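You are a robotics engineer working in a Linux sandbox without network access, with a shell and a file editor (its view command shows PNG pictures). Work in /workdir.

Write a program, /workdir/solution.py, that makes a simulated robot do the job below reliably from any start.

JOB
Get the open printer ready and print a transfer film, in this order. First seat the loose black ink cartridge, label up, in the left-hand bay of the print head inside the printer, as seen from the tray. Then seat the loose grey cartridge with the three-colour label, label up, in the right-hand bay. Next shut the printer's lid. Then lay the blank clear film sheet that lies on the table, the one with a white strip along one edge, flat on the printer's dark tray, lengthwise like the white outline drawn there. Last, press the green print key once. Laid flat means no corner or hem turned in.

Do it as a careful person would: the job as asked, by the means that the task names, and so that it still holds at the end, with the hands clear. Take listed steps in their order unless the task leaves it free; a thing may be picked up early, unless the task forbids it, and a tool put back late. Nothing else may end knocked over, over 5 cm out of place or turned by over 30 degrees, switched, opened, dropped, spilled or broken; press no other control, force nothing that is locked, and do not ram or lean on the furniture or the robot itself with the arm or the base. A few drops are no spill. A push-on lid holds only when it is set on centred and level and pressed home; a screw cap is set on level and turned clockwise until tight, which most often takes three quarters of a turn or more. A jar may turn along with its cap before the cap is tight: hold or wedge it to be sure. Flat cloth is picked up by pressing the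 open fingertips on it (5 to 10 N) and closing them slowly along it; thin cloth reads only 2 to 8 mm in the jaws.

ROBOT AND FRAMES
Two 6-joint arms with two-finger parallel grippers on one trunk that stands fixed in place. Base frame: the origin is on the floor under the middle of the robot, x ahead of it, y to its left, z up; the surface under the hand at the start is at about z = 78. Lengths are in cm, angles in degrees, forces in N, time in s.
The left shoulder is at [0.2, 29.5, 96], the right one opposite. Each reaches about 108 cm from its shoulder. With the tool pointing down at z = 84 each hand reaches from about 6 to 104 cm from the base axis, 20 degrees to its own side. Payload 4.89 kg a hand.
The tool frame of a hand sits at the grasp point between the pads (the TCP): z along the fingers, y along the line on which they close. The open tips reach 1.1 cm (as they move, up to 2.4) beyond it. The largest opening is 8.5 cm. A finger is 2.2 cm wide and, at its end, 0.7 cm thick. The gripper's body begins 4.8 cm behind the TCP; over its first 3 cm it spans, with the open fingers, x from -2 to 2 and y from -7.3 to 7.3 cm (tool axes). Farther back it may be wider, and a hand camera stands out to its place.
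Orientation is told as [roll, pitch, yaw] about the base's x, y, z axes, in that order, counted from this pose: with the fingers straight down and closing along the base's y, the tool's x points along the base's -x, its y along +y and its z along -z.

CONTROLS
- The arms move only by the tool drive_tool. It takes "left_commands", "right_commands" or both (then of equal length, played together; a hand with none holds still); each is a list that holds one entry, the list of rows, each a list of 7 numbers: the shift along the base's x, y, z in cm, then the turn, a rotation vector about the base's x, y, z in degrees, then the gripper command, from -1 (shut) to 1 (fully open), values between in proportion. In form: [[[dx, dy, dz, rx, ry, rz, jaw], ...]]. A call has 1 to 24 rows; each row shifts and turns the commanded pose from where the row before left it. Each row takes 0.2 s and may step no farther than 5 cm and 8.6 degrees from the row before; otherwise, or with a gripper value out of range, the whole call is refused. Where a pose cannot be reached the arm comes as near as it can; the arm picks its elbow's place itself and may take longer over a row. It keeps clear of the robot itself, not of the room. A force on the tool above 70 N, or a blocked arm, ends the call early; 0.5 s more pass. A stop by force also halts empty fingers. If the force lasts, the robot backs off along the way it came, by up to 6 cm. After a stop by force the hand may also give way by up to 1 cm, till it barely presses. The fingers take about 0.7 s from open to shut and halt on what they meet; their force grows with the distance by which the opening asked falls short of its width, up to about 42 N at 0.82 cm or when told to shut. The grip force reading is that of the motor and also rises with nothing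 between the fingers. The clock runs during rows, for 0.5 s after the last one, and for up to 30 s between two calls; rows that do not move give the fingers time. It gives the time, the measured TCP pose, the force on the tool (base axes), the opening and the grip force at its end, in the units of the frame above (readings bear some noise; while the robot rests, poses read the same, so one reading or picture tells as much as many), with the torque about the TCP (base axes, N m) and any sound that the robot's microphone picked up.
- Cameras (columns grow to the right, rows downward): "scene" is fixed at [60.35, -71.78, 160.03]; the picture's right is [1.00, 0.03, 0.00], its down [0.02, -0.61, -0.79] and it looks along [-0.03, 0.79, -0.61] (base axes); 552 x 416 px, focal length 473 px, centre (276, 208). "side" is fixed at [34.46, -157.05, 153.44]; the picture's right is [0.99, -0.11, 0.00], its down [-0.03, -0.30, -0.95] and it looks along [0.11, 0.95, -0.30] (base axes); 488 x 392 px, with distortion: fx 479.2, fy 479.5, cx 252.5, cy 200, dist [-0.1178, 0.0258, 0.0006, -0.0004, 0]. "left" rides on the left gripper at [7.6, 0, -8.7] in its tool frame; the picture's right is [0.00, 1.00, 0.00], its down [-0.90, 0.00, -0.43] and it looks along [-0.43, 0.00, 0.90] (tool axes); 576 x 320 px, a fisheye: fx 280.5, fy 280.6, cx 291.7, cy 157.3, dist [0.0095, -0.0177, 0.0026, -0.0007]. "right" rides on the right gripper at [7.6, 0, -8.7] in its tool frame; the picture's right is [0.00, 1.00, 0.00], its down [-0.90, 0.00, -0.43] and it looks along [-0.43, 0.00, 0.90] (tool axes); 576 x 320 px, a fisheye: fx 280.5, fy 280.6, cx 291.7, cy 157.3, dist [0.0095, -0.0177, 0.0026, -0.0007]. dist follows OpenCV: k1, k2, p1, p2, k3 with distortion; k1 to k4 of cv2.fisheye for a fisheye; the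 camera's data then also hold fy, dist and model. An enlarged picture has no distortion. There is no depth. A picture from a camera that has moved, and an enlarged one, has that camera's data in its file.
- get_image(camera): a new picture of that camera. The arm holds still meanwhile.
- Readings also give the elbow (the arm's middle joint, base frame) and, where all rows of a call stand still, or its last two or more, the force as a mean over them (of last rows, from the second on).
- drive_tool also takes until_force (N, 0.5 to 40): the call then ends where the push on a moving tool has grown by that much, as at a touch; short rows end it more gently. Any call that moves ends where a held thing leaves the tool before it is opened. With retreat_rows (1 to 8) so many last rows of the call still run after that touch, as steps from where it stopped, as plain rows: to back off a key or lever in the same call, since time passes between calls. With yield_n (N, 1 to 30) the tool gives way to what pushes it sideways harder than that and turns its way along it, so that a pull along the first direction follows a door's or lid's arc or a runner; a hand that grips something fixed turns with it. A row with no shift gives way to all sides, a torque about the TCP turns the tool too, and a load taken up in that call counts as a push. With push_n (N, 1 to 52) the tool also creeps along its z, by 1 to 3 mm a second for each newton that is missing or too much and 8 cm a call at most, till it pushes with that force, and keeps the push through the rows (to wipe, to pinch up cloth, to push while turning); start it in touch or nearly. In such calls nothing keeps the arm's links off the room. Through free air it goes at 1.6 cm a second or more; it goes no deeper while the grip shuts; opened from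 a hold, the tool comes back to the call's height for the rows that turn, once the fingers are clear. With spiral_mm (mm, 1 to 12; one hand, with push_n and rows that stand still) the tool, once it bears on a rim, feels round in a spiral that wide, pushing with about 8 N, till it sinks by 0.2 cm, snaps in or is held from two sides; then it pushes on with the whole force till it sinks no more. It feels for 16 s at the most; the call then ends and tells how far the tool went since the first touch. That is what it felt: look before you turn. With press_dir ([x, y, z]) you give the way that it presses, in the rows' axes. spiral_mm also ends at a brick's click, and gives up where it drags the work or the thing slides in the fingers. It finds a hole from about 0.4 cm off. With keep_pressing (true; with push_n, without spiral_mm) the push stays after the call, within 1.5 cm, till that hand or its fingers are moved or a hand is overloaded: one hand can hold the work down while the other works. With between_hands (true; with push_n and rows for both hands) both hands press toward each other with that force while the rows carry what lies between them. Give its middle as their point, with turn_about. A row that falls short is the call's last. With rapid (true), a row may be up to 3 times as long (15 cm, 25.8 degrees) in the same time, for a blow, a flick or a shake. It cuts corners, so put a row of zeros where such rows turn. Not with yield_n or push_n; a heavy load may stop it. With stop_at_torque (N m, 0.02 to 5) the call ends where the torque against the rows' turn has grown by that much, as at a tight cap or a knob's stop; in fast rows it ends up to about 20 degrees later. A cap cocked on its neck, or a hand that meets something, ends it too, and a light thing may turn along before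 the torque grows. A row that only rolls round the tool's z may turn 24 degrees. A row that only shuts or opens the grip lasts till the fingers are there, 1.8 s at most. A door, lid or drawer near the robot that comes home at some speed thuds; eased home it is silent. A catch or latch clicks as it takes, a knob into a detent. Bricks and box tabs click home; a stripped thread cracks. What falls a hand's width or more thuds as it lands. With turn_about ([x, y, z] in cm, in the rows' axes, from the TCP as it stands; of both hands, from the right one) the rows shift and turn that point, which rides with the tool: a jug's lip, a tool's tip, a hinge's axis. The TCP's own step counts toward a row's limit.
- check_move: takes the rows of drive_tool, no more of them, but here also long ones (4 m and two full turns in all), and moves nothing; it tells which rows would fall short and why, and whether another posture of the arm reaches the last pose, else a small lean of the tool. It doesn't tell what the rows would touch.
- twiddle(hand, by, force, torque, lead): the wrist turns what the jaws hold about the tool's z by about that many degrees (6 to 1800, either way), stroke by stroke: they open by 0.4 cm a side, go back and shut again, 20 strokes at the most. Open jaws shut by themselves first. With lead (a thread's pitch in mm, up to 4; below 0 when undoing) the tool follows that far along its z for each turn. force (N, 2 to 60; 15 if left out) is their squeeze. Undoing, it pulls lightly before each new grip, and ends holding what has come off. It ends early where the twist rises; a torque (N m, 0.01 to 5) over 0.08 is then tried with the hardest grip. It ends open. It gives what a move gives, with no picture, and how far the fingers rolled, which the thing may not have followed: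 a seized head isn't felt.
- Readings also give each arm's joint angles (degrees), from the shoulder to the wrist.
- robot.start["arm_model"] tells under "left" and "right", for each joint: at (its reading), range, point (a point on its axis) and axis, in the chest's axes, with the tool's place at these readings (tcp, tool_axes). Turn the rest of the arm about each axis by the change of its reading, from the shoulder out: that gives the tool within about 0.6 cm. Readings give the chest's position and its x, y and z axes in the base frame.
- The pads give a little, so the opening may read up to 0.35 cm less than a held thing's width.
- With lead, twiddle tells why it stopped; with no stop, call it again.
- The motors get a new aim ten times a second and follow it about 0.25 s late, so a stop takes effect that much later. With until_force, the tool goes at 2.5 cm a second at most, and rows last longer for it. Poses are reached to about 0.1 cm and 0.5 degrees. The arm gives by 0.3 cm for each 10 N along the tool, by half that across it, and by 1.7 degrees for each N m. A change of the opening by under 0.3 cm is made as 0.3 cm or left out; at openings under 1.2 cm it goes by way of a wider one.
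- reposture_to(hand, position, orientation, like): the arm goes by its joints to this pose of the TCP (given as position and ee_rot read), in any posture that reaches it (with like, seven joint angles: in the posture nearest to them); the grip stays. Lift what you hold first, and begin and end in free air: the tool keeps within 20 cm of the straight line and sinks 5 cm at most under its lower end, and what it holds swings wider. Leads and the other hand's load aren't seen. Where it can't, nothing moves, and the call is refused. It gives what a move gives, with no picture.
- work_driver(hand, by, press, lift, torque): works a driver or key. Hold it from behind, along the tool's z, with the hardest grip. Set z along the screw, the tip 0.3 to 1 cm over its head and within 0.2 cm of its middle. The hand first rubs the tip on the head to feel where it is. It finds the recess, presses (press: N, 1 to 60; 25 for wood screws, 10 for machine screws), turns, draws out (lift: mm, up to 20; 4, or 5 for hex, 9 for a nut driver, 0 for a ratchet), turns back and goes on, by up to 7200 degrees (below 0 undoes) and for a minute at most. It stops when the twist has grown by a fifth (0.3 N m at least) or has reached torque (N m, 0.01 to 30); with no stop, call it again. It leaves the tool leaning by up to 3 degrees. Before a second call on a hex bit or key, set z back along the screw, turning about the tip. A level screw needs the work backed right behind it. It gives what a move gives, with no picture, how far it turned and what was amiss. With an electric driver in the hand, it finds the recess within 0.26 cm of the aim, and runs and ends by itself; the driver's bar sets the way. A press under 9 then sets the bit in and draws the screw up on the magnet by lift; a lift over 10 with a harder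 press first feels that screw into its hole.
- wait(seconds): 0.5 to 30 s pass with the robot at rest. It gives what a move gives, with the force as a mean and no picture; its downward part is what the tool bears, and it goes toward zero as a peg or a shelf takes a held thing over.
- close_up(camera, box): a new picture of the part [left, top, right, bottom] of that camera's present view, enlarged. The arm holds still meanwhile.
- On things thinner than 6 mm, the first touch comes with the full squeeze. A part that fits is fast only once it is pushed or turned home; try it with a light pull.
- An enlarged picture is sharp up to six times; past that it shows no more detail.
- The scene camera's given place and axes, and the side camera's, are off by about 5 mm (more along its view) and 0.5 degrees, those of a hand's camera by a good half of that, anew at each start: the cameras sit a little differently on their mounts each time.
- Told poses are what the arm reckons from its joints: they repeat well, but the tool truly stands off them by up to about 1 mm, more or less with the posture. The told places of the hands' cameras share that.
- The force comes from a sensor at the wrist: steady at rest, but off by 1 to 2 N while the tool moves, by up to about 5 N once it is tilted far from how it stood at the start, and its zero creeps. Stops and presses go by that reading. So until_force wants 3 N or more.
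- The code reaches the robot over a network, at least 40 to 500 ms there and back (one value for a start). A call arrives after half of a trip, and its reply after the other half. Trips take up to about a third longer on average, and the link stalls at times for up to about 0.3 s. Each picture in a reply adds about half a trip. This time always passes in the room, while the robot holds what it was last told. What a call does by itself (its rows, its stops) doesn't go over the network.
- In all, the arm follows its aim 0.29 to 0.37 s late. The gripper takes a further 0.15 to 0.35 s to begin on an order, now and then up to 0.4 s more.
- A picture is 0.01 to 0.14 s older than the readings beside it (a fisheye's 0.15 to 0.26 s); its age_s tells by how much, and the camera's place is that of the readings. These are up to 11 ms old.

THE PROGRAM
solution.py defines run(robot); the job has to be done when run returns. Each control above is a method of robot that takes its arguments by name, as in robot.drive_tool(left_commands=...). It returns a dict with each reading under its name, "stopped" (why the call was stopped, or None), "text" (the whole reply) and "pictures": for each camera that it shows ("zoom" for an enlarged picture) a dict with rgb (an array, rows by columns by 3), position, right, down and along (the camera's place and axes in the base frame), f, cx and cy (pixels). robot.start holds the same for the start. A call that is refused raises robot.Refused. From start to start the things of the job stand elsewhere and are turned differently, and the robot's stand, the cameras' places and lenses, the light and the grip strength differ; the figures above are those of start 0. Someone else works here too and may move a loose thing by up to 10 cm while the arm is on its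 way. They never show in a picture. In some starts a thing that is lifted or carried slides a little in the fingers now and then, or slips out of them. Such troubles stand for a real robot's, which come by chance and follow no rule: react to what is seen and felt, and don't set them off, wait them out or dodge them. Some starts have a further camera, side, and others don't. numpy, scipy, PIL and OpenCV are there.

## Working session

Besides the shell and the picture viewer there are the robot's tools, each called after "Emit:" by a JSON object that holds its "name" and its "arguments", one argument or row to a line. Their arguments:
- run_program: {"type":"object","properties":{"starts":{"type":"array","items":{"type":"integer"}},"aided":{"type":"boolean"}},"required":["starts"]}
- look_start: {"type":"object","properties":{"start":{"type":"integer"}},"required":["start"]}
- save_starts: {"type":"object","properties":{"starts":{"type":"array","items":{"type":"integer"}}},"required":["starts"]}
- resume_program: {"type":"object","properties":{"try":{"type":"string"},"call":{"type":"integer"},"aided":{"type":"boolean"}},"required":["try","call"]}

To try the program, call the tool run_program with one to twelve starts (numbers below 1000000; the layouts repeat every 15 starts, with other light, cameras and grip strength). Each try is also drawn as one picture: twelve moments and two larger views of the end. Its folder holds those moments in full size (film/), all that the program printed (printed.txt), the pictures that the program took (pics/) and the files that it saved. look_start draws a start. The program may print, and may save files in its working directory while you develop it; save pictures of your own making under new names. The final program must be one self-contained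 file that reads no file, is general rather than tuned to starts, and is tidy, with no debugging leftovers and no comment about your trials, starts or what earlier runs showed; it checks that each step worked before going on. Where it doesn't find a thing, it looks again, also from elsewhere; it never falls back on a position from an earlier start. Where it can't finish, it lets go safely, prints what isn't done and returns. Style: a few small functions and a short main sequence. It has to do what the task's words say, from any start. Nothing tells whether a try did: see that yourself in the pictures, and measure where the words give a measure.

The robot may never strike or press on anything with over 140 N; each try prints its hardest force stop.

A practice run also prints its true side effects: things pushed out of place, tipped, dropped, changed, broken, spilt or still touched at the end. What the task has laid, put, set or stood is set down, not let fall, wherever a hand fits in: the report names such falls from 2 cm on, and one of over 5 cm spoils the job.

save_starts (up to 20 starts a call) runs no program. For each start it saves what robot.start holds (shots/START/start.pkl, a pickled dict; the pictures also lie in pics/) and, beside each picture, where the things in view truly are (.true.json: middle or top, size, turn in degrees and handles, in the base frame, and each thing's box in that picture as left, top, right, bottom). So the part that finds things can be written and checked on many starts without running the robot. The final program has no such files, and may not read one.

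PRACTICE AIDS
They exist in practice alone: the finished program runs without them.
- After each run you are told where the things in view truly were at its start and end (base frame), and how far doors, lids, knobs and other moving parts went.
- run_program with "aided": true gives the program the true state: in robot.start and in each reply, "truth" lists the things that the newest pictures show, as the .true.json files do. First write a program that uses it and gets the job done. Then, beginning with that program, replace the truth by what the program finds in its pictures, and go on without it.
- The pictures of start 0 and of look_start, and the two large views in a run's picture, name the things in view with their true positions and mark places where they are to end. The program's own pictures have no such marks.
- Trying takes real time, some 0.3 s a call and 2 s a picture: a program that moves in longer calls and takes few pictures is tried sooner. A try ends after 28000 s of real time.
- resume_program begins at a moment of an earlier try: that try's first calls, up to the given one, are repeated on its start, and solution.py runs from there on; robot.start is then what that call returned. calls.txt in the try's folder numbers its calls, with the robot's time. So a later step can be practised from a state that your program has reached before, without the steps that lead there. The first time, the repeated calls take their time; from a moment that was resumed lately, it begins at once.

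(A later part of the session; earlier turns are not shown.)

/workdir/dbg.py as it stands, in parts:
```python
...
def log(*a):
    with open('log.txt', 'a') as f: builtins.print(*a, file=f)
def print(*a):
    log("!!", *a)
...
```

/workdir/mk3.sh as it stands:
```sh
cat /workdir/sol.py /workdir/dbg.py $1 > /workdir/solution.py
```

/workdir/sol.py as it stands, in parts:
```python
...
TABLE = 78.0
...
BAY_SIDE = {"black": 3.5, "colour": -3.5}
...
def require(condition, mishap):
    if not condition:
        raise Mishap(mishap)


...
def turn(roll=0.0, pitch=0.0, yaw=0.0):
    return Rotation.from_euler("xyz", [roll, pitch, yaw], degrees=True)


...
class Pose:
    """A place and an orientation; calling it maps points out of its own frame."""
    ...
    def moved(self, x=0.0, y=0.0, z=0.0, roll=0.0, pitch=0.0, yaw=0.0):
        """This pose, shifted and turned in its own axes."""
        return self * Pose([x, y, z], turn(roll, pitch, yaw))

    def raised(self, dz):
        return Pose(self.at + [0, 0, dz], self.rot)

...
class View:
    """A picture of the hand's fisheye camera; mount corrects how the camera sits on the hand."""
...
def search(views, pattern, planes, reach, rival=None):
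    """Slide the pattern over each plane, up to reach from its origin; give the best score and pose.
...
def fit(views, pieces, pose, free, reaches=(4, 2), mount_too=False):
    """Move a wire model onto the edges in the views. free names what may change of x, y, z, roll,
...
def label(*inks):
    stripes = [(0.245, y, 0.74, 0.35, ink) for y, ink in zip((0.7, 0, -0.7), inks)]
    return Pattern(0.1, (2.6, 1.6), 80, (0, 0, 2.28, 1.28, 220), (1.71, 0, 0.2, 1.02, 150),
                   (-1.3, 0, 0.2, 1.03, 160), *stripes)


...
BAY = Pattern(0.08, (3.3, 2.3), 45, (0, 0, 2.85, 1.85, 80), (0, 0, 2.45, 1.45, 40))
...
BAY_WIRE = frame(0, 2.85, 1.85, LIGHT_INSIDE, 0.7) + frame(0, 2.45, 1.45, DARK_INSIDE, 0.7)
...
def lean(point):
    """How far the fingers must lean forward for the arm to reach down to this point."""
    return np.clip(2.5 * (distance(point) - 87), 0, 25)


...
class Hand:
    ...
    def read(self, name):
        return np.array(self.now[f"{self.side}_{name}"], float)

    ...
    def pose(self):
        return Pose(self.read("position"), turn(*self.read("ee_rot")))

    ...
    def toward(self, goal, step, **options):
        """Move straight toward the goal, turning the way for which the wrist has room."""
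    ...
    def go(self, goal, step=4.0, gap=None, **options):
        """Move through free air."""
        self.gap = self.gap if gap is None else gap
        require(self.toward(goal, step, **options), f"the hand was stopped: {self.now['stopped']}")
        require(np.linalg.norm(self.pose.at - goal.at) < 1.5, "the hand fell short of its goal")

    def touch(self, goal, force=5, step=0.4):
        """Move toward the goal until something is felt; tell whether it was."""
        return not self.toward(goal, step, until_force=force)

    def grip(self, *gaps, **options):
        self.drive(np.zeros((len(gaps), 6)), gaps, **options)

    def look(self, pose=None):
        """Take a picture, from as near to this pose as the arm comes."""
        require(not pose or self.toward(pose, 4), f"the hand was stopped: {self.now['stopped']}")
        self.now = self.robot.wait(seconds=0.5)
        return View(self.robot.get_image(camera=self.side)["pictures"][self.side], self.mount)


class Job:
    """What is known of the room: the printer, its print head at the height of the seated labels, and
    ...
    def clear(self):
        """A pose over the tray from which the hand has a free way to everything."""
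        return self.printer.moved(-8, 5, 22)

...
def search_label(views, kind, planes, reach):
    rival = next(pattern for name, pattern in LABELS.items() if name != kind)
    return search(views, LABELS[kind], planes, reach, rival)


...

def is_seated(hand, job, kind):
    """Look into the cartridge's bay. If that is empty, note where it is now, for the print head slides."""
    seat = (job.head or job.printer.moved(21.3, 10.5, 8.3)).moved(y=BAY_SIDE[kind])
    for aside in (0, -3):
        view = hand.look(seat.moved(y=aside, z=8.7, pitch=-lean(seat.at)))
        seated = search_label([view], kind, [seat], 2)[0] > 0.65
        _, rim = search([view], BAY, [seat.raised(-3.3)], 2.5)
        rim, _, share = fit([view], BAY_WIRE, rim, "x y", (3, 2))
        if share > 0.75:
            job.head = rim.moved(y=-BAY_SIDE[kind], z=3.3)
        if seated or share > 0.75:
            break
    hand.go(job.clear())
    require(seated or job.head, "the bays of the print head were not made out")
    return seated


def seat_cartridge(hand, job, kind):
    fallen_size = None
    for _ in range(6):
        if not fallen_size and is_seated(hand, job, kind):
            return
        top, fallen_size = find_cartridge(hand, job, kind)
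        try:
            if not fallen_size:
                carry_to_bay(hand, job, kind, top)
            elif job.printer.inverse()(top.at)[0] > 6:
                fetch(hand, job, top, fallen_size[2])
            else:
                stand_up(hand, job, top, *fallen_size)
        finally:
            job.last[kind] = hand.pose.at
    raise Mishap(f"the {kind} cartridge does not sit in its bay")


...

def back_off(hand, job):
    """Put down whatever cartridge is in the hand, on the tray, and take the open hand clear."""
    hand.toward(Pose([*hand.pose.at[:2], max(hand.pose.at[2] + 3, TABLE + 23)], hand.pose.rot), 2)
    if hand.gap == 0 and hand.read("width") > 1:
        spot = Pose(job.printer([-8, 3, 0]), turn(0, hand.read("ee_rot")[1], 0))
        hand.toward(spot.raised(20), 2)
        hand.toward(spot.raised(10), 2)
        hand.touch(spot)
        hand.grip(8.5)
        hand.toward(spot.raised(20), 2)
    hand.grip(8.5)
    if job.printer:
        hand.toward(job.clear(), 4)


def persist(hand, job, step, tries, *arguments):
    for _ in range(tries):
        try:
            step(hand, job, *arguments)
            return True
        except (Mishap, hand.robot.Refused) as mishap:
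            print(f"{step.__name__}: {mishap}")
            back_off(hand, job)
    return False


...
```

```bash
cd /workdir && python - <<'E'
s=open('sol.py').read()
def rep(a,b):
    global s
    assert s.count(a)==1,a
    s=s.replace(a,b)
rep(s[s.index('def is_seated(hand, job, kind):'):s.index('def seat_cartridge(hand, job, kind):')],
'''def find_bay(view, job, kind, seat):
    """Note where the print head is now, for it slides; tell whether this bay was made out near the seat."""
    _, rim = search([view], BAY, [seat.raised(-3.3)], 2.5)
    rim, _, share = fit([view], BAY_WIRE, rim, "x y", (3, 2))
    if share > 0.75:
        job.head = rim.moved(y=-BAY_SIDE[kind], z=3.3)
    return share > 0.75


def is_seated(hand, job, kind):
    """Look into the cartridge's bay until either its label or the empty bay is made out."""
    seat = (job.head or job.printer.moved(21.3, 10.5, 8.3)).moved(y=BAY_SIDE[kind])
    for aside in (0, -3):
        view = hand.look(seat.moved(y=aside, z=8.7, pitch=-lean(seat.at)))
        seated = search_label([view], kind, [seat], (0.5, 2.5))[0] > 0.65
        if seated or find_bay(view, job, kind, seat):
            break
    hand.go(job.clear())
    require(seated or job.head, "the bays of the print head were not made out")
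    return seated


''')
open('sol.py','w').write(s)
E
cat > t9.py <<'E'
import sys,pickle,glob,re,json,numpy as np
from PIL import Image
from sol import *
np.set_printoptions(precision=2,suppress=True)
# seated / empty bay pictures from logged runs: scores with the true plane and with planes too low or high
for d in sorted(glob.glob('runs/026_*'))[:12]:
    for f in sorted(glob.glob(d+'/*.pkl')):
        P=pickle.load(open(f,'rb'))
        if 'look_into' not in P['who']: continue
        v=View(P,P['mount']); tcp=P['tcp']; seat=Pose([tcp[0],tcp[1],tcp[2]-8.7])
        kind='black' if min(abs(tcp[1]-13),abs(tcp[1]-18))<1 else 'colour'
        job=Job()
        out=[search_label([v],kind,[seat.moved(y=1.5,z=dz)],(0.5,2.5))[0] for dz in (0,-2.5,-1.5,2.7)]
        ok=find_bay(v,job,kind,seat.moved(y=1.5))
        print(d[-7:],P['who'][:22],kind,np.array(out),ok,job.head and job.head.moved(y=BAY_SIDE[kind]).at-seat.at)
E
python t9.py
```

```text
start43 find_bays/look_into colour [0.36 0.48 0.43 0.34] True [-0.14  0.08  0.  ]
start43 find_bays/look_into black [0.3  0.3  0.35 0.28] True [-0.12  0.02  0.  ]
start43 seat_cartridge/is_seat black [0.89 0.23 0.23 0.18] False None
start43 seat_cartridge/is_seat colour [0.82 0.3  0.3  0.22] False None
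start44 find_bays/look_into colour [0.36 0.57 0.47 0.16] True [ 0.03 -0.    0.  ]
start44 find_bays/look_into black [0.4  0.35 0.3  0.38] True [-0.07  0.04  0.  ]
start44 seat_cartridge/is_seat black [0.94 0.19 0.7  0.25] False None
start44 seat_cartridge/is_seat colour [0.9  0.28 0.53 0.21] False None
start45 find_bays/look_into colour [0.35 0.59 0.46 0.15] True [ 0.02 -0.02  0.  ]
start45 find_bays/look_into black [0.38 0.33 0.34 0.34] True [-0.01  0.01  0.  ]
start45 seat_cartridge/is_seat black [0.95 0.24 0.64 0.21] False None
start45 seat_cartridge/is_seat colour [0.89 0.31 0.53 0.21] False None
start46 find_bays/look_into colour [0.38 0.55 0.46 0.17] True [-0.08  0.02  0.  ]
start46 find_bays/look_into black [0.34 0.29 0.22 0.36] True [0.02 0.01 0.  ]
start46 seat_cartridge/is_seat black [0.91 0.18 0.39 0.21] False None
start46 seat_cartridge/is_seat colour [0.91 0.29 0.54 0.18] False None
start47 find_bays/look_into colour [0.36 0.51 0.45 0.19] True [-0.04  0.04  0.  ]
start47 find_bays/look_into black [0.36 0.21 0.26 0.36] True [0.01 0.04 0.  ]
start47 seat_cartridge/is_seat black [0.92 0.2  0.61 0.24] False None
start47 seat_cartridge/is_seat colour [0.91 0.3  0.56 0.19] False None
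start48 find_bays/look_into colour [0.36 0.54 0.44 0.19] True [-0.08 -0.05  0.  ]
start48 find_bays/look_into black [0.37 0.21 0.29 0.39] True [0.01 0.03 0.  ]
start48 seat_cartridge/is_seat black [0.94 0.2  0.57 0.25] False None
start48 seat_cartridge/is_seat colour [0.91 0.31 0.55 0.22] False None
start49 find_bays/look_into colour [0.38 0.48 0.43 0.34] True [0.   0.04 0.  ]
start49 find_bays/look_into black [0.36 0.34 0.27 0.31] True [-0.07 -0.02  0.  ]
start49 seat_cartridge/is_seat black [0.89 0.3  0.47 0.16] False None
start49 seat_cartridge/is_seat colour [0.88 0.27 0.34 0.22] False None
start50 find_bays/look_into colour [0.39 0.49 0.48 0.15] True [0.07 0.09 0.  ]
start50 find_bays/look_into black [0.27 0.41 0.37 0.31] True [-0.02  0.07  0.  ]
start50 seat_cartridge/is_seat black [0.93 0.21 0.48 0.17] False None
start50 seat_cartridge/is_seat colour [0.92 0.27 0.37 0.23] False None
start51 find_bays/look_into colour [0.33 0.47 0.43 0.19] True [-0.03  0.06  0.  ]
start51 find_bays/look_into black [0.36 0.31 0.24 0.35] True [-0.06  0.1   0.  ]
start51 seat_cartridge/is_seat black [0.94 0.29 0.69 0.24] False None
start51 seat_cartridge/is_seat colour [0.91 0.29 0.66 0.19] False None
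start52 find_bays/look_into colour [0.4  0.53 0.45 0.13] True [0.01 0.05 0.  ]
start52 find_bays/look_into black [0.35 0.31 0.25 0.37] True [-0.05  0.01  0.  ]
start52 seat_cartridge/is_seat black [0.94 0.2  0.69 0.24] False None
start52 seat_cartridge/is_seat colour [0.92 0.31 0.66 0.24] False None
start53 find_bays/look_into colour [0.37 0.53 0.45 0.15] True [-0.09  0.02  0.  ]
start53 find_bays/look_into black [0.37 0.21 0.26 0.36] True [-0.    0.05  0.  ]
start53 seat_cartridge/is_seat black [0.93 0.17 0.65 0.24] False None
start53 seat_cartridge/is_seat colour [0.93 0.29 0.61 0.17] False None
start54 find_bays/look_into colour [0.37 0.56 0.49 0.14] True [-0.06  0.05  0.  ]
start54 find_bays/look_into black [0.38 0.33 0.31 0.36] True [-0.01  0.03  0.  ]
start54 seat_cartridge/is_seat black [0.93 0.17 0.53 0.22] False None
start54 seat_cartridge/is_seat colour [0.92 0.31 0.59 0.18] False None
```

```bash
cd /workdir && sed -i 's/seated = search_label(\[view\], kind, \[seat\], (0.5, 2.5))\[0\] > 0.65/seated = search_label([view], kind, [seat], (0.5, 2.5))[0] > 0.7/' sol.py && grep -n "seated = " sol.py && cat > d6.py <<'E'

# ======== injection: aim the first two insertions of each cartridge beside the bay
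_carry = carry_to_bay; COUNT = {}
def carry_to_bay(hand, job, kind, label):
    n = COUNT[kind] = COUNT.get(kind, 0) + 1
    true = job.head
    rng = np.random.default_rng(int(label.at[1] * 100) + n)
    if n <= 2:
        off = rng.choice([-1, 1]) * rng.choice([0.35, 0.5, 0.8]); log('!! injected offset', kind, off)
        job.head = job.head.moved(y=off)
    try: _carry(hand, job, kind, label)
    finally: job.head = true
E
./mk3.sh d6.py
```

```text
534:        seated = search_label([view], kind, [seat], (0.5, 2.5))[0] > 0.7
```

Emit:
{"name": "run_program", "arguments": {
  "starts": [55,58,45,47,49,51],
  "aided": true
}}

```text
start 55: the program ran to its end; ended at 699 s after 324 calls; force stops 0; side effects: none; picture: runs/030_start55/film.png
truly, at the start (base frame, cm): black ink cartridge middle [45.7, 34.9, 80.9], turned 90.0 degrees; black cartridge bay top [89.8, 18.0, 84.0], turned -90.0 degrees; colour ink cartridge middle [42.7, 47.6, 80.9], turned -16.0 degrees; colour cartridge bay top [89.8, 11.0, 84.0], turned -90.0 degrees; printer lid middle [101.0, 4.0, 101.8], turned to 105.0 degrees (shut 0.0, open 105.0); blank film middle [35.0, 4.0, 78.0], its own corners [[45.5, -10.9, 78.0], [24.5, -10.9, 78.0], [24.5, 18.8, 78.0], [45.5, 18.8, 78.0]], 100% lying open; printer tray top [68.5, 4.0, 81.5], turned -90.0 degrees; print key middle [62.0, -13.3, 83.1], slid to -0.0 (shut 0.0, open 0.2); plant spray bottle trigger middle [76.4, 32.0, 96.0], turned to -0.0 degrees (shut 0.0, open 20.0)
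truly, at the end (base frame, cm): black ink cartridge middle [89.8, 18.1, 86.9], turned -90.0 degrees; black cartridge bay top [89.8, 18.0, 84.0], turned -90.0 degrees; colour ink cartridge middle [89.9, 11.0, 86.9], turned -90.0 degrees; colour cartridge bay top [89.8, 11.0, 84.0], turned -90.0 degrees; printer lid middle [90.4, 4.0, 92.4], turned to -0.0 degrees (shut 0.0, open 105.0); blank film middle [68.7, 4.2, 81.5], its own corners [[54.0, -6.5, 81.5], [53.6, 14.5, 81.5], [83.3, 15.0, 81.5], [83.7, -6.0, 81.5]], 100% lying open; printer tray top [68.6, 4.0, 81.5], turned -90.0 degrees; print key middle [62.0, -13.3, 83.1], slid to -0.0 (shut 0.0, open 0.2); printer tray middle [68.6, 4.0, 81.1], slid to 0.08 (shut 0.0, open 34.8); power key middle [55.0, -13.3, 83.1], slid to -0.0 (shut 0.0, open 0.2); clean key middle [69.0, -13.3, 83.1], slid to -0.0 (shut 0.0, open 0.2); plant spray bottle trigger middle [76.4, 32.0, 96.0], turned to -0.0 degrees (shut 0.0, open 20.0); plant spray bottle middle [79.5, 32.0, 89.2], turned 0.0 degrees; print head middle [91.8, 14.5, 84.7], slid to 0.02 (shut 0.0, open 21.0); dryer switch middle [65.5, -30.5, 83.6], turned to -11.0 degrees (shut -11.0, open 11.0); craft dryer middle [66.5, -30.5, 80.6], turned -90.0 degrees
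truly, parts that move: printer lid turns from 0 (shut) to 105 (open) degrees: 105 at the start, -0 to 105 on the way, -0 at the end; print key slides from 0 (shut) to 2 (open) mm: -0 at the start, -0 to 1.3 on the way, -0 at the end; plant spray bottle trigger turns from 0 (shut) to 20 (open) degrees: -0 at the start, -0 to -0 on the way, -0 at the end; printer tray slides from 0 (shut) to 348 (open) mm: 0 at the start, 0 to 274.7 on the way, 0.8 at the end; clean key slides from 0 (shut) to 2 (open) mm: -0 at the start, -0 to -0 on the way, -0 at the end; power key slides from 0 (shut) to 2 (open) mm: -0 at the start, -0 to -0 on the way, -0 at the end; print head slides from 0 (shut) to 210 (open) mm: 0 at the start, 0 to 206.9 on the way, 0.2 at the end; dryer switch turns from -11 (shut) to 11 (open) degrees: -11 at the start, -11 to -11 on the way, -11 at the end

start 58: the program ran to its end; ended at 652 s after 303 calls; force stops 0; side effects: none; picture: runs/030_start58/film.png
truly, at the start (base frame, cm): black ink cartridge middle [46.3, 30.1, 80.9], turned -138.0 degrees; colour ink cartridge middle [44.7, 37.9, 80.9], turned 104.0 degrees; colour cartridge bay top [89.8, 6.0, 84.0], turned -90.0 degrees; printer lid middle [101.0, -1.0, 101.8], turned to 105.0 degrees (shut 0.0, open 105.0); blank film middle [35.0, -1.0, 78.0], its own corners [[45.5, -15.9, 78.0], [24.5, -15.9, 78.0], [24.5, 13.8, 78.0], [45.5, 13.8, 78.0]], 100% lying open; printer tray top [68.5, -1.0, 81.5], turned -90.0 degrees; print key middle [62.0, -18.3, 83.1], slid to -0.0 (shut 0.0, open 0.2); plant spray bottle trigger middle [76.4, 27.0, 96.0], turned to -0.0 degrees (shut 0.0, open 20.0); power key middle [55.0, -18.3, 83.1], slid to -0.0 (shut 0.0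, open 0.2)
truly, at the end (base frame, cm): black ink cartridge middle [89.9, 13.1, 86.9], turned -90.0 degrees; colour ink cartridge middle [89.9, 5.9, 86.9], turned -90.0 degrees; colour cartridge bay top [89.8, 6.0, 84.0], turned -90.0 degrees; printer lid middle [90.4, -1.0, 92.4], turned to -0.0 degrees (shut 0.0, open 105.0); blank film middle [68.4, -1.0, 81.5], its own corners [[53.5, -11.4, 81.5], [53.5, 9.6, 81.5], [83.2, 9.5, 81.5], [83.2, -11.5, 81.5]], 100% lying open; printer tray top [68.6, -1.0, 81.5], turned -90.0 degrees; print key middle [62.0, -18.3, 83.1], slid to -0.0 (shut 0.0, open 0.2); printer tray middle [68.6, -1.0, 81.1], slid to 0.08 (shut 0.0, open 34.8); power key middle [55.0, -18.3, 83.1], slid to -0.0 (shut 0.0, open 0.2); clean key middle [69.0, -18.3, 83.1], slid to -0.0 (shut 0.0, open 0.2); plant spray bottle trigger middle [76.4, 27.0, 96.0], turned to -0.0 degrees (shut 0.0, open 20.0); plant spray bottle middle [79.5, 27.0, 89.2], turned 0.0 degrees; print head middle [91.8, 9.5, 84.7], slid to 0.0 (shut 0.0, open 21.0); dryer switch middle [65.5, -35.5, 83.6], turned to -11.0 degrees (shut -11.0, open 11.0); craft dryer middle [66.5, -35.5, 80.6], turned -90.0 degrees
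truly, parts that move: printer lid turns from 0 (shut) to 105 (open) degrees: 105 at the start, -0 to 105 on the way, -0 at the end; print key slides from 0 (shut) to 2 (open) mm: -0 at the start, -0 to 1.4 on the way, -0 at the end; plant spray bottle trigger turns from 0 (shut) to 20 (open) degrees: -0 at the start, -0 to -0 on the way, -0 at the end; power key slides from 0 (shut) to 2 (open) mm: -0 at the start, -0 to -0 on the way, -0 at the end; printer tray slides from 0 (shut) to 348 (open) mm: 0 at the start, 0 to 275 on the way, 0.8 at the end; clean key slides from 0 (shut) to 2 (open) mm: -0 at the start, -0 to -0 on the way, -0 at the end; print head slides from 0 (shut) to 210 (open) mm: 0 at the start, 0 to 209.7 on the way, 0 at the end; dryer switch turns from -11 (shut) to 11 (open) degrees: -11 at the start, -11 to -11 on the way, -11 at the end

start 45: the program ran to its end; ended at 1419 s after 558 calls; force stops 0; side effects: none; picture: runs/030_start45/film.png
truly, at the start (base frame, cm): black ink cartridge middle [42.1, 19.0, 80.9], turned -81.0 degrees; black cartridge bay top [84.8, 13.0, 84.0], turned -90.0 degrees; colour ink cartridge middle [29.2, 29.9, 80.9], turned -143.0 degrees; colour cartridge bay top [84.8, 6.0, 84.0], turned -90.0 degrees; printer lid middle [96.0, -1.0, 101.8], turned to 105.0 degrees (shut 0.0, open 105.0); blank film middle [30.0, -1.0, 78.0], its own corners [[40.5, -15.8, 78.0], [19.5, -15.8, 78.0], [19.5, 13.8, 78.0], [40.5, 13.8, 78.0]], 100% lying open; printer tray top [63.5, -1.0, 81.5], turned -90.0 degrees; print key middle [57.0, -18.2, 83.1], slid to -0.0 (shut 0.0, open 0.2); plant spray bottle trigger middle [71.4, 27.0, 96.0], turned to -0.0 degrees (shut 0.0, open 20.0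)
truly, at the end (base frame, cm): black ink cartridge middle [84.7, 13.1, 86.9], turned -90.0 degrees; black cartridge bay top [84.8, 13.0, 84.0], turned -90.0 degrees; colour ink cartridge middle [84.9, 6.1, 86.9], turned -90.0 degrees; colour cartridge bay top [84.8, 6.0, 84.0], turned -90.0 degrees; printer lid middle [85.4, -1.0, 92.4], turned to -0.0 degrees (shut 0.0, open 105.0); blank film middle [63.6, -0.9, 81.6], its own corners [[48.8, -11.4, 81.5], [48.8, 9.6, 81.5], [78.5, 9.6, 81.5], [78.4, -11.4, 81.6]], 100% lying open; printer tray top [63.6, -1.0, 81.5], turned -90.0 degrees; print key middle [57.0, -18.2, 83.1], slid to -0.0 (shut 0.0, open 0.2); printer tray middle [63.6, -1.0, 81.1], slid to 0.06 (shut 0.0, open 34.8); power key middle [50.0, -18.2, 83.1], slid to -0.0 (shut 0.0, open 0.2); clean key middle [64.0, -18.2, 83.1], slid to -0.0 (shut 0.0, open 0.2); plant spray bottle trigger middle [71.4, 27.0, 96.0], turned to -0.0 degrees (shut 0.0, open 20.0); plant spray bottle middle [74.5, 27.0, 89.2], turned 0.0 degrees; print head middle [86.8, 9.5, 84.7], slid to 0.04 (shut 0.0, open 21.0); dryer switch middle [60.5, -35.5, 83.6], turned to -11.0 degrees (shut -11.0, open 11.0); craft dryer middle [61.5, -35.5, 80.6], turned -90.0 degrees
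truly, parts that move: printer lid turns from 0 (shut) to 105 (open) degrees: 105 at the start, -0 to 105 on the way, -0 at the end; print key slides from 0 (shut) to 2 (open) mm: -0 at the start, -0 to 1.3 on the way, -0 at the end; plant spray bottle trigger turns from 0 (shut) to 20 (open) degrees: -0 at the start, -0 to -0 on the way, -0 at the end; printer tray slides from 0 (shut) to 348 (open) mm: 0 at the start, 0 to 271.2 on the way, 0.6 at the end; clean key slides from 0 (shut) to 2 (open) mm: -0 at the start, -0 to -0 on the way, -0 at the end; power key slides from 0 (shut) to 2 (open) mm: -0 at the start, -0 to -0 on the way, -0 at the end; print head slides from 0 (shut) to 210 (open) mm: 0 at the start, 0 to 209.3 on the way, 0.4 at the end; dryer switch turns from -11 (shut) to 11 (open) degrees: -11 at the start, -11 to -11 on the way, -11 at the end

start 47: the program ran to its end; ended at 825 s after 375 calls; force stops 0; side effects: none; picture: runs/030_start47/film.png
truly, at the start (base frame, cm): black ink cartridge middle [40.1, 35.0, 80.9], turned -22.0 degrees; black cartridge bay top [84.8, 13.0, 84.0], turned -90.0 degrees; colour ink cartridge middle [36.1, 16.7, 80.9], turned -33.0 degrees; colour cartridge bay top [84.8, 6.0, 84.0], turned -90.0 degrees; printer lid middle [96.0, -1.0, 101.8], turned to 105.0 degrees (shut 0.0, open 105.0); blank film middle [30.0, -1.0, 78.0], its own corners [[40.5, -15.9, 78.0], [19.5, -15.9, 78.0], [19.5, 13.8, 78.0], [40.5, 13.8, 78.0]], 100% lying open; printer tray top [63.5, -1.0, 81.5], turned -90.0 degrees; print key middle [57.0, -18.3, 83.1], slid to -0.0 (shut 0.0, open 0.2); plant spray bottle trigger middle [71.4, 27.0, 96.0], turned to -0.0 degrees (shut 0.0, open 20.0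); lamp arm middle [90.3, 38.7, 122.6], turned to 0.0 degrees (shut 0.0, open 80.0); power key middle [50.0, -18.3, 83.1], slid to -0.0 (shut 0.0, open 0.2); round brush middle [74.3, 35.8, 88.9], turned -17.0 degrees
truly, at the end (base frame, cm): black ink cartridge middle [84.8, 13.0, 86.9], turned -90.0 degrees; colour ink cartridge middle [84.9, 6.0, 86.9], turned -90.0 degrees; colour cartridge bay top [84.8, 6.0, 84.0], turned -90.0 degrees; printer lid middle [85.4, -1.0, 92.4], turned to -0.0 degrees (shut 0.0, open 105.0); blank film middle [63.4, -1.0, 81.5], its own corners [[48.6, -11.5, 81.5], [48.6, 9.5, 81.5], [78.3, 9.5, 81.5], [78.3, -11.5, 81.5]], 100% lying open; printer tray top [63.6, -1.0, 81.5], turned -90.0 degrees; print key middle [57.0, -18.3, 83.1], slid to -0.0 (shut 0.0, open 0.2); printer tray middle [63.6, -1.0, 81.1], slid to 0.07 (shut 0.0, open 34.8); power key middle [50.0, -18.3, 83.1], slid to -0.0 (shut 0.0, open 0.2); clean key middle [64.0, -18.3, 83.1], slid to -0.0 (shut 0.0, open 0.2); plant spray bottle trigger middle [71.4, 27.0, 96.0], turned to -0.0 degrees (shut 0.0, open 20.0); print head middle [86.8, 9.5, 84.7], slid to 0.0 (shut 0.0, open 21.0); plant spray bottle middle [74.5, 27.0, 89.2], turned 0.0 degrees; dryer switch middle [60.5, -35.5, 83.6], turned to -11.0 degrees (shut -11.0, open 11.0); craft dryer middle [61.5, -35.5, 80.6], turned -90.0 degrees
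truly, parts that move: printer lid turns from 0 (shut) to 105 (open) degrees: 105 at the start, -0 to 105 on the way, -0 at the end; print key slides from 0 (shut) to 2 (open) mm: -0 at the start, -0 to 1.4 on the way, -0 at the end; plant spray bottle trigger turns from 0 (shut) to 20 (open) degrees: -0 at the start, -0 to -0 on the way, -0 at the end; lamp arm turns from 0 (shut) to 80 (open) degrees: 0 at the start, 0 to 0 on the way, 0 at the end; power key slides from 0 (shut) to 2 (open) mm: -0 at the start, -0 to -0 on the way, -0 at the end; printer tray slides from 0 (shut) to 348 (open) mm: 0 at the start, 0 to 278.3 on the way, 0.7 at the end; clean key slides from 0 (shut) to 2 (open) mm: -0 at the start, -0 to -0 on the way, -0 at the end; print head slides from 0 (shut) to 210 (open) mm: 0 at the start, 0 to 206.9 on the way, 0 at the end

start 49: the program ran to its end; ended at 435 s after 225 calls; force stops 0; side effects: none; picture: runs/030_start49/film.png
truly, at the start (base frame, cm): black ink cartridge middle [49.0, 25.0, 80.9], turned -90.0 degrees; black cartridge bay top [89.8, 13.0, 84.0], turned -90.0 degrees; colour ink cartridge middle [47.3, 43.7, 80.9], turned 173.0 degrees; colour cartridge bay top [89.8, 6.0, 84.0], turned -90.0 degrees; printer lid middle [101.0, -1.0, 101.8], turned to 105.0 degrees (shut 0.0, open 105.0); blank film middle [35.0, -1.0, 78.0], its own corners [[45.5, -15.9, 78.0], [24.5, -15.9, 78.0], [24.5, 13.8, 78.0], [45.5, 13.8, 78.0]], 100% lying open; printer tray top [68.5, -1.0, 81.5], turned -90.0 degrees; print key middle [62.0, -18.3, 83.1], slid to -0.0 (shut 0.0, open 0.2); plant spray bottle trigger middle [76.4, 27.0, 96.0], turned to -0.0 degrees (shut 0.0, open 20.0); power key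 middle [55.0, -18.3, 83.1], slid to -0.0 (shut 0.0, open 0.2)
truly, at the end (base frame, cm): black ink cartridge middle [90.0, 12.9, 86.9], turned -90.0 degrees; black cartridge bay top [89.8, 13.0, 84.0], turned -90.0 degrees; colour ink cartridge middle [89.8, 6.1, 86.9], turned -90.0 degrees; colour cartridge bay top [89.8, 6.0, 84.0], turned -90.0 degrees; printer lid middle [90.4, -1.0, 92.4], turned to -0.0 degrees (shut 0.0, open 105.0); blank film middle [68.4, -0.9, 81.5], its own corners [[53.6, -11.5, 81.5], [53.6, 9.5, 81.5], [83.3, 9.6, 81.5], [83.3, -11.4, 81.5]], 100% lying open; printer tray top [68.6, -1.0, 81.5], turned -90.0 degrees; print key middle [62.0, -18.3, 83.1], slid to -0.0 (shut 0.0, open 0.2); printer tray middle [68.6, -1.0, 81.1], slid to 0.07 (shut 0.0, open 34.8); power key middle [55.0, -18.3, 83.1], slid to -0.0 (shut 0.0, open 0.2); clean key middle [69.0, -18.3, 83.1], slid to -0.0 (shut 0.0, open 0.2); plant spray bottle trigger middle [76.4, 27.0, 96.0], turned to -0.0 degrees (shut 0.0, open 20.0); plant spray bottle middle [79.5, 27.0, 89.2], turned 0.0 degrees; print head middle [91.8, 9.5, 84.7], slid to 0.0 (shut 0.0, open 21.0); dryer switch middle [65.5, -35.5, 83.6], turned to -11.0 degrees (shut -11.0, open 11.0); craft dryer middle [66.5, -35.5, 80.6], turned -90.0 degrees
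truly, parts that move: printer lid turns from 0 (shut) to 105 (open) degrees: 105 at the start, -0 to 105 on the way, -0 at the end; print key slides from 0 (shut) to 2 (open) mm: -0 at the start, -0 to 1.5 on the way, -0 at the end; plant spray bottle trigger turns from 0 (shut) to 20 (open) degrees: -0 at the start, -0 to -0 on the way, -0 at the end; power key slides from 0 (shut) to 2 (open) mm: -0 at the start, -0 to -0 on the way, -0 at the end; printer tray slides from 0 (shut) to 348 (open) mm: 0 at the start, 0 to 277.3 on the way, 0.7 at the end; clean key slides from 0 (shut) to 2 (open) mm: -0 at the start, -0 to -0 on the way, -0 at the end; print head slides from 0 (shut) to 210 (open) mm: 0 at the start, 0 to 209.5 on the way, 0 at the end; dryer switch turns from -11 (shut) to 11 (open) degrees: -11 at the start, -11 to -11 on the way, -11 at the end

start 51: the program ran to its end; ended at 810 s after 376 calls; force stops 0; side effects: none; picture: runs/030_start51/film.png
truly, at the start (base frame, cm): black ink cartridge middle [33.1, 25.5, 80.9], turned 137.0 degrees; black cartridge bay top [84.8, 18.0, 84.0], turned -90.0 degrees; colour ink cartridge middle [25.5, 25.1, 80.9], turned 134.0 degrees; colour cartridge bay top [84.8, 11.0, 84.0], turned -90.0 degrees; printer lid middle [96.0, 4.0, 101.8], turned to 105.0 degrees (shut 0.0, open 105.0); blank film middle [30.0, 4.0, 78.0], its own corners [[40.5, -10.9, 78.0], [19.5, -10.9, 78.0], [19.5, 18.8, 78.0], [40.5, 18.8, 78.0]], 100% lying open; printer tray top [63.5, 4.0, 81.5], turned -90.0 degrees; print key middle [57.0, -13.3, 83.1], slid to -0.0 (shut 0.0, open 0.2); plant spray bottle trigger middle [71.4, 32.0, 96.0], turned to -0.0 degrees (shut 0.0, open 20.0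)
truly, at the end (base frame, cm): black ink cartridge middle [84.9, 17.9, 86.9], turned -90.0 degrees; colour ink cartridge middle [84.7, 11.0, 86.9], turned -90.0 degrees; colour cartridge bay top [84.8, 10.9, 84.0], turned -90.0 degrees; printer lid middle [85.4, 4.0, 92.4], turned to -0.0 degrees (shut 0.0, open 105.0); blank film middle [63.5, 4.0, 81.5], its own corners [[48.7, -6.5, 81.5], [48.7, 14.5, 81.5], [78.4, 14.5, 81.5], [78.4, -6.5, 81.5]], 100% lying open; printer tray top [63.6, 4.0, 81.5], turned -90.0 degrees; print key middle [57.0, -13.3, 83.1], slid to -0.0 (shut 0.0, open 0.2); printer tray middle [63.6, 4.0, 81.1], slid to 0.07 (shut 0.0, open 34.8); power key middle [50.0, -13.3, 83.1], slid to -0.0 (shut 0.0, open 0.2); clean key middle [64.0, -13.3, 83.1], slid to -0.0 (shut 0.0, open 0.2); plant spray bottle trigger middle [71.4, 32.0, 96.0], turned to -0.0 degrees (shut 0.0, open 20.0); plant spray bottle middle [74.5, 32.0, 89.2], turned 0.0 degrees; print head middle [86.8, 14.4, 84.7], slid to 0.04 (shut 0.0, open 21.0); dryer switch middle [60.5, -30.5, 83.6], turned to -11.0 degrees (shut -11.0, open 11.0); craft dryer middle [61.5, -30.5, 80.6], turned -90.0 degrees
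truly, parts that move: printer lid turns from 0 (shut) to 105 (open) degrees: 105 at the start, -0 to 105 on the way, -0 at the end; print key slides from 0 (shut) to 2 (open) mm: -0 at the start, -0 to 1.3 on the way, -0 at the end; plant spray bottle trigger turns from 0 (shut) to 20 (open) degrees: -0 at the start, -0 to -0 on the way, -0 at the end; printer tray slides from 0 (shut) to 348 (open) mm: 0 at the start, 0 to 284.4 on the way, 0.7 at the end; clean key slides from 0 (shut) to 2 (open) mm: -0 at the start, -0 to -0 on the way, -0 at the end; power key slides from 0 (shut) to 2 (open) mm: -0 at the start, -0 to -0 on the way, -0 at the end; print head slides from 0 (shut) to 210 (open) mm: 0 at the start, 0 to 209.5 on the way, 0.4 at the end; dryer switch turns from -11 (shut) to 11 (open) degrees: -11 at the start, -11 to -11 on the way, -11 at the end
```

```bash
cd /workdir && cp sol.py sol_030.py; for d in runs/030_*; do echo == $d; grep -E "^!!|fit.*find_bay|search.*is_seated/search_label|carry_to_bay/grip.*w 2\." $d/log.txt | sed -E 's/seat_cartridge\///; s/stopped in row [0-9]+ \(left hand\)://; s/; the commanded pose.*//; s/F \[[^]]*\]//' | cut -c1-190; done
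```

```text
== runs/030_start45
  search is_seated/search_label 0.37 [83.97 15.54 89.56] [ 0.    0.   -0.01] 0.0s
  fit is_seated/find_bay [84.45 13.03 86.26] [ 0.    0.   -0.01] share 1.00 
!! injected offset black 0.5
carry_to_bay/carry_to_bay/grip t 153.3 [83.58, 13.7, 91.87] [0.1, 0.9, 0.4]  w 2.6 j7 11.1  the left tool went since the first touch: [-0.82, 0.23, 0.01]
!! seat_cartridge: the black cartridge did not go into its bay
  search is_seated/search_label 0.27 [83.95 15.43 89.56] [ 0.    0.   -0.01] 0.0s
  fit is_seated/find_bay [84.45 12.75 86.26] [ 0.    0.   -0.01] share 1.00 
!! injected offset black -0.8
carry_to_bay/carry_to_bay/grip t 362.6 [84.5, 12.21, 91.9] [-0.1, 0.6, -0.5]  w 2.6 j7 11.0  the left tool went since the first touch: [0.17, 0.3, 0.01]
!! seat_cartridge: the black cartridge did not go into its bay
  search is_seated/search_label 0.21 [83.95 15.25 89.56] [ 0.    0.   -0.01] 0.0s
  fit is_seated/find_bay [84.44 12.93 86.26] [ 0.    0.   -0.01] share 1.00 
  search is_seated/search_label 0.91 [84.34 12.93 89.56] [ 0.    0.   -0.01] 0.0s
  search is_seated/search_label 0.44 [83.94  3.43 89.56] [ 0.    0.   -0.01] 0.0s
  fit is_seated/find_bay [84.45  5.93 86.26] [ 0.    0.   -0.01] share 1.00 
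!! injected offset colour 0.8
carry_to_bay/carry_to_bay/grip t 741.8 [84.84, 6.46, 91.84] [0.1, -0.3, -0.1]  w 2.6 j7 15.3  the left tool went since the first touch: [0.56, -0.23, -0.02]
!! seat_cartridge: the colour cartridge did not go into its bay
  search is_seated/search_label 0.29 [84.55  7.93 89.56] [ 0.    0.   -0.01] 0.0s
  fit is_seated/find_bay [84.45  5.41 86.26] [ 0.    0.   -0.01] share 1.00 
!! injected offset colour -0.8
carry_to_bay/carry_to_bay/grip t 990.0 [83.93, 4.95, 91.82] [-0.3, -1.3, 0.5]  w 2.6 j7 17.0  the left tool went since the first touch: [-0.38, 0.48, -0.01]
!! seat_cartridge: the colour cartridge did not go into its bay
  search is_seated/search_label 0.31 [84.65  2.91 89.56] [ 0.    0.   -0.01] 0.0s
  fit is_seated/find_bay [84.47  5.21 86.26] [ 0.    0.   -0.01] share 1.00 
  search is_seated/search_label 0.90 [84.47  5.21 89.56] [ 0.    0.   -0.01] 0.0s
!! The film is printed.
== runs/030_start47
  search is_seated/search_label 0.25 [84.49 15.32 89.86] [ 0.    0.   -0.01] 0.0s
  fit is_seated/find_bay [84.7  12.85 86.56] [ 0.    0.   -0.01] share 1.00 
!! injected offset black -0.8
carry_to_bay/carry_to_bay/grip t 142.9 [84.16, 12.72, 91.8] [0.0, 1.8, -0.5]  w 2.59 j7 10.8  the left tool went since the first touch: [-0.58, 0.53, -0.08]
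!! seat_cartridge: the black cartridge did not go into its bay
  search is_seated/search_label 0.23 [84.5  15.35 89.86] [ 0.    0.   -0.01] 0.0s
  fit is_seated/find_bay [84.68 12.65 86.56] [ 0.    0.   -0.01] share 1.00 
!! injected offset black 0.35
carry_to_bay/carry_to_bay/grip t 344.6 [85.46, 13.14, 91.82] [-0.2, 0.4, 0.4]  w 2.59 j7 11.2  the left tool went since the first touch: [0.76, 0.03, 0.0]
!! seat_cartridge: the black cartridge did not go into its bay
  search is_seated/search_label 0.17 [84.48 13.75 89.86] [ 0.    0.   -0.01] 0.0s
  fit is_seated/find_bay [84.68 12.4  86.56] [ 0.    0.   -0.01] share 1.00 
  search is_seated/search_label 0.93 [84.68 12.4  89.86] [ 0.    0.   -0.01] 0.0s
  search is_seated/search_label 0.44 [84.28  3.   89.86] [ 0.    0.   -0.01] 0.0s
  fit is_seated/find_bay [84.67  5.41 86.56] [ 0.    0.   -0.01] share 0.98 
!! injected offset colour -0.35
carry_to_bay/carry_to_bay/grip t 638.4 [84.74, 5.41, 89.5] [0.2, -1.9, 0.0]  w 2.59 j7 16.2  it sank and bears again, or is held from two sides
  search is_seated/search_label 0.88 [84.77  5.31 89.86] [ 0.    0.   -0.01] 0.0s
!! The film is printed.
== runs/030_start49
  search is_seated/search_label 0.24 [89.71 10.68 89.84] [ 0.    0.   -0.06] 0.0s
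  fit is_seated/find_bay [89.88 13.13 86.54] [ 0.    0.   -0.06] share 1.00 
!! injected offset black -0.35
carry_to_bay/carry_to_bay/grip t 133.5 [90.01, 12.73, 89.52] [0.6, -8.6, -0.1]  w 2.6 j7 11.0  it sank and bears again, or is held from two sides
  search is_seated/search_label 0.94 [89.98 12.93 89.84] [ 0.    0.   -0.06] 0.0s
  search is_seated/search_label 0.33 [90.37  3.73 89.84] [ 0.    0.   -0.06] 0.0s
  fit is_seated/find_bay [89.85  6.08 86.54] [ 0.    0.   -0.06] share 0.98 
!! injected offset colour -0.35
carry_to_bay/carry_to_bay/grip t 249.6 [89.38, 5.79, 89.62] [0.3, -13.7, -0.1]  w 2.6 j7 15.6  it sank and bears again, or is held from two sides
  search is_seated/search_label 0.88 [89.75  5.98 89.84] [ 0.    0.   -0.06] 0.0s
!! The film is printed.
== runs/030_start51
  search is_seated/search_label 0.29 [84.87 15.68 89.82] [ 0.    0.   -0.17] 0.0s
  fit is_seated/find_bay [84.72 18.15 86.52] [ 0.    0.   -0.17] share 1.00 
!! injected offset black -0.35
carry_to_bay/carry_to_bay/grip t 141.5 [84.85, 17.81, 89.36] [0.1, 0.8, -0.2]  w 2.6 j7 7.5  it sank and bears again, or is held from two sides
  search is_seated/search_label 0.94 [84.81 18.05 89.82] [ 0.    0.   -0.17] 0.0s
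  search is_seated/search_label 0.44 [84.49  8.65 89.82] [ 0.    0.   -0.17] 0.0s
  fit is_seated/find_bay [84.69 11.06 86.52] [ 0.    0.   -0.17] share 1.00 
!! injected offset colour 0.8
!! seat_cartridge: the hand was stopped:  the held thing left the tool
  search is_seated/search_label 0.43 [84.38  8.66 89.82] [ 0.    0.   -0.17] 0.0s
  fit is_seated/find_bay [84.73 11.05 86.52] [ 0.    0.   -0.17] share 1.00 
!! injected offset colour -0.8
carry_to_bay/carry_to_bay/grip t 475.6 [84.52, 9.49, 91.71] [-0.1, 0.0, 0.2]  w 2.6 j7 13.5  the left tool went since the first touch: [-0.2, -0.5, -0.01]
!! seat_cartridge: the colour cartridge did not go into its bay
  search is_seated/search_label 0.18 [85.04 13.05 89.82] [ 0.    0.   -0.17] 0.0s
  fit is_seated/find_bay [84.69 10.49 86.52] [ 0.    0.   -0.17] share 0.98 
  search is_seated/search_label 0.88 [84.59 10.39 89.82] [ 0.    0.   -0.17] 0.0s
!! The film is printed.
== runs/030_start55
  search is_seated/search_label 0.29 [89.74 20.54 89.96] [ 0.    0.   -0.08] 0.0s
  fit is_seated/find_bay [89.69 18.07 86.66] [ 0.    0.   -0.08] share 1.00 
!! injected offset black -0.35
carry_to_bay/carry_to_bay/grip t 142.9 [89.75, 17.83, 89.48] [0.0, -8.0, 0.0]  w 2.6 j7 7.5  it sank and bears again, or is held from two sides
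  search is_seated/search_label 0.93 [89.59 17.97 89.96] [ 0.    0.   -0.08] 0.0s
  search is_seated/search_label 0.35 [89.27  8.67 89.96] [ 0.    0.   -0.08] 0.0s
  fit is_seated/find_bay [89.7  11.07 86.66] [ 0.    0.   -0.08] share 0.98 
!! injected offset colour 0.8
!! seat_cartridge: the hand was stopped:  the held thing left the tool
  search is_seated/search_label 0.36 [89.3   8.67 89.96] [ 0.    0.   -0.08] 0.0s
  fit is_seated/find_bay [89.68 11.1  86.66] [ 0.    0.   -0.08] share 0.96 
!! injected offset colour -0.35
carry_to_bay/carry_to_bay/grip t 535.1 [89.87, 10.89, 89.53] [0.5, -9.9, 0.0]  w 2.6 j7 12.3  it sank and bears again, or is held from two sides
  search is_seated/search_label 0.87 [89.77 11.   89.96] [ 0.    0.   -0.08] 0.0s
!! The film is printed.
== runs/030_start58
  search is_seated/search_label 0.23 [90.14 15.54 89.91] [ 0.    0.   -0.05] 0.0s
  fit is_seated/find_bay [89.59 13.06 86.61] [ 0.    0.   -0.05] share 1.00 
!! injected offset black 0.5
carry_to_bay/carry_to_bay/grip t 140.7 [89.09, 13.79, 91.77] [0.1, -8.9, -0.6]  w 2.6 j7 9.7  the left tool went since the first touch: [-0.51, 0.42, -0.04]
!! seat_cartridge: the black cartridge did not go into its bay
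  search is_seated/search_label 0.25 [89.49 15.56 89.91] [ 0.    0.   -0.05] 0.0s
  fit is_seated/find_bay [89.59 13.06 86.61] [ 0.    0.   -0.05] share 1.00 
!! injected offset black -0.5
carry_to_bay/carry_to_bay/grip t 336.8 [89.71, 12.9, 89.39] [0.4, -8.6, -0.1]  w 2.6 j7 10.8  it sank and bears again, or is held from two sides
  search is_seated/search_label 0.92 [89.69 12.96 89.91] [ 0.    0.   -0.05] 0.0s
  search is_seated/search_label 0.31 [89.08  3.66 89.91] [ 0.    0.   -0.05] 0.0s
  fit is_seated/find_bay [89.55  6.06 86.61] [ 0.    0.   -0.05] share 1.00 
!! injected offset colour -0.8
carry_to_bay/carry_to_bay/grip t 466.1 [90.2, 5.6, 89.46] [0.1, -12.3, -0.1]  w 2.6 j7 15.5  it sank and bears again, or is held from two sides
  search is_seated/search_label 0.88 [89.65  5.66 89.91] [ 0.    0.   -0.05] 0.0s
!! The film is printed.
```

```bash
cd /workdir && python - <<'E'
s=open('sol.py').read()
def rep(a,b):
    global s
    assert s.count(a)==1,a
    s=s.replace(a,b)
rep(s[s.index('def back_off(hand, job):'):s.index('def persist(')],
'''def back_off(hand, job):
    """Take the open hand clear."""
    hand.rise()
    hand.grip(8.5)
    if job.printer:
        hand.toward(job.clear(), 4)


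''')
rep('''    def grip(self, *gaps, **options):
''','''    def rise(self):
        """Go straight up, out of whatever the hand is in."""
        x, y, z = self.pose.at
        self.toward(Pose([x, y, max(z + 3, TABLE + 23)], self.pose.rot), 2)

    def grip(self, *gaps, **options):
''')
rep('''def find_bay(view, job, kind, seat):
''','''def put_aside(hand, job):
    """If a cartridge is still in the hand, set it down on the tray."""
    if hand.gap == 0 and hand.read("width") > 1:
        spot = Pose(job.printer([-8, 3, 0]), turn(pitch=hand.read("ee_rot")[1]))
        hand.rise()
        hand.toward(spot.raised(20), 2)
        hand.toward(spot.raised(10), 2)
        hand.touch(spot)
        hand.grip(8.5)


def find_bay(view, job, kind, seat):
''')
rep('''        finally:
            job.last[kind] = hand.pose.at
''','''        finally:
            put_aside(hand, job)
            job.last[kind] = hand.pose.at
''')
open('sol.py','w').write(s)
E
diff sol_030.py sol.py; ./mk3.sh d6.py
```

```text
316a317,321
>     def rise(self):
>         """Go straight up, out of whatever the hand is in."""
>         x, y, z = self.pose.at
>         self.toward(Pose([x, y, max(z + 3, TABLE + 23)], self.pose.rot), 2)
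> 
519a525,535
> def put_aside(hand, job):
>     """If a cartridge is still in the hand, set it down on the tray."""
>     if hand.gap == 0 and hand.read("width") > 1:
>         spot = Pose(job.printer([-8, 3, 0]), turn(pitch=hand.read("ee_rot")[1]))
>         hand.rise()
>         hand.toward(spot.raised(20), 2)
>         hand.toward(spot.raised(10), 2)
>         hand.touch(spot)
>         hand.grip(8.5)
> 
> 
555a572
>             put_aside(hand, job)
735,743c752,753
<     """Put down whatever cartridge is in the hand, on the tray, and take the open hand clear."""
<     hand.toward(Pose([*hand.pose.at[:2], max(hand.pose.at[2] + 3, TABLE + 23)], hand.pose.rot), 2)
<     if hand.gap == 0 and hand.read("width") > 1:
<         spot = Pose(job.printer([-8, 3, 0]), turn(0, hand.read("ee_rot")[1], 0))
<         hand.toward(spot.raised(20), 2)
<         hand.toward(spot.raised(10), 2)
<         hand.touch(spot)
<         hand.grip(8.5)
<         hand.toward(spot.raised(20), 2)
---
>     """Take the open hand clear."""
>     hand.rise()
```

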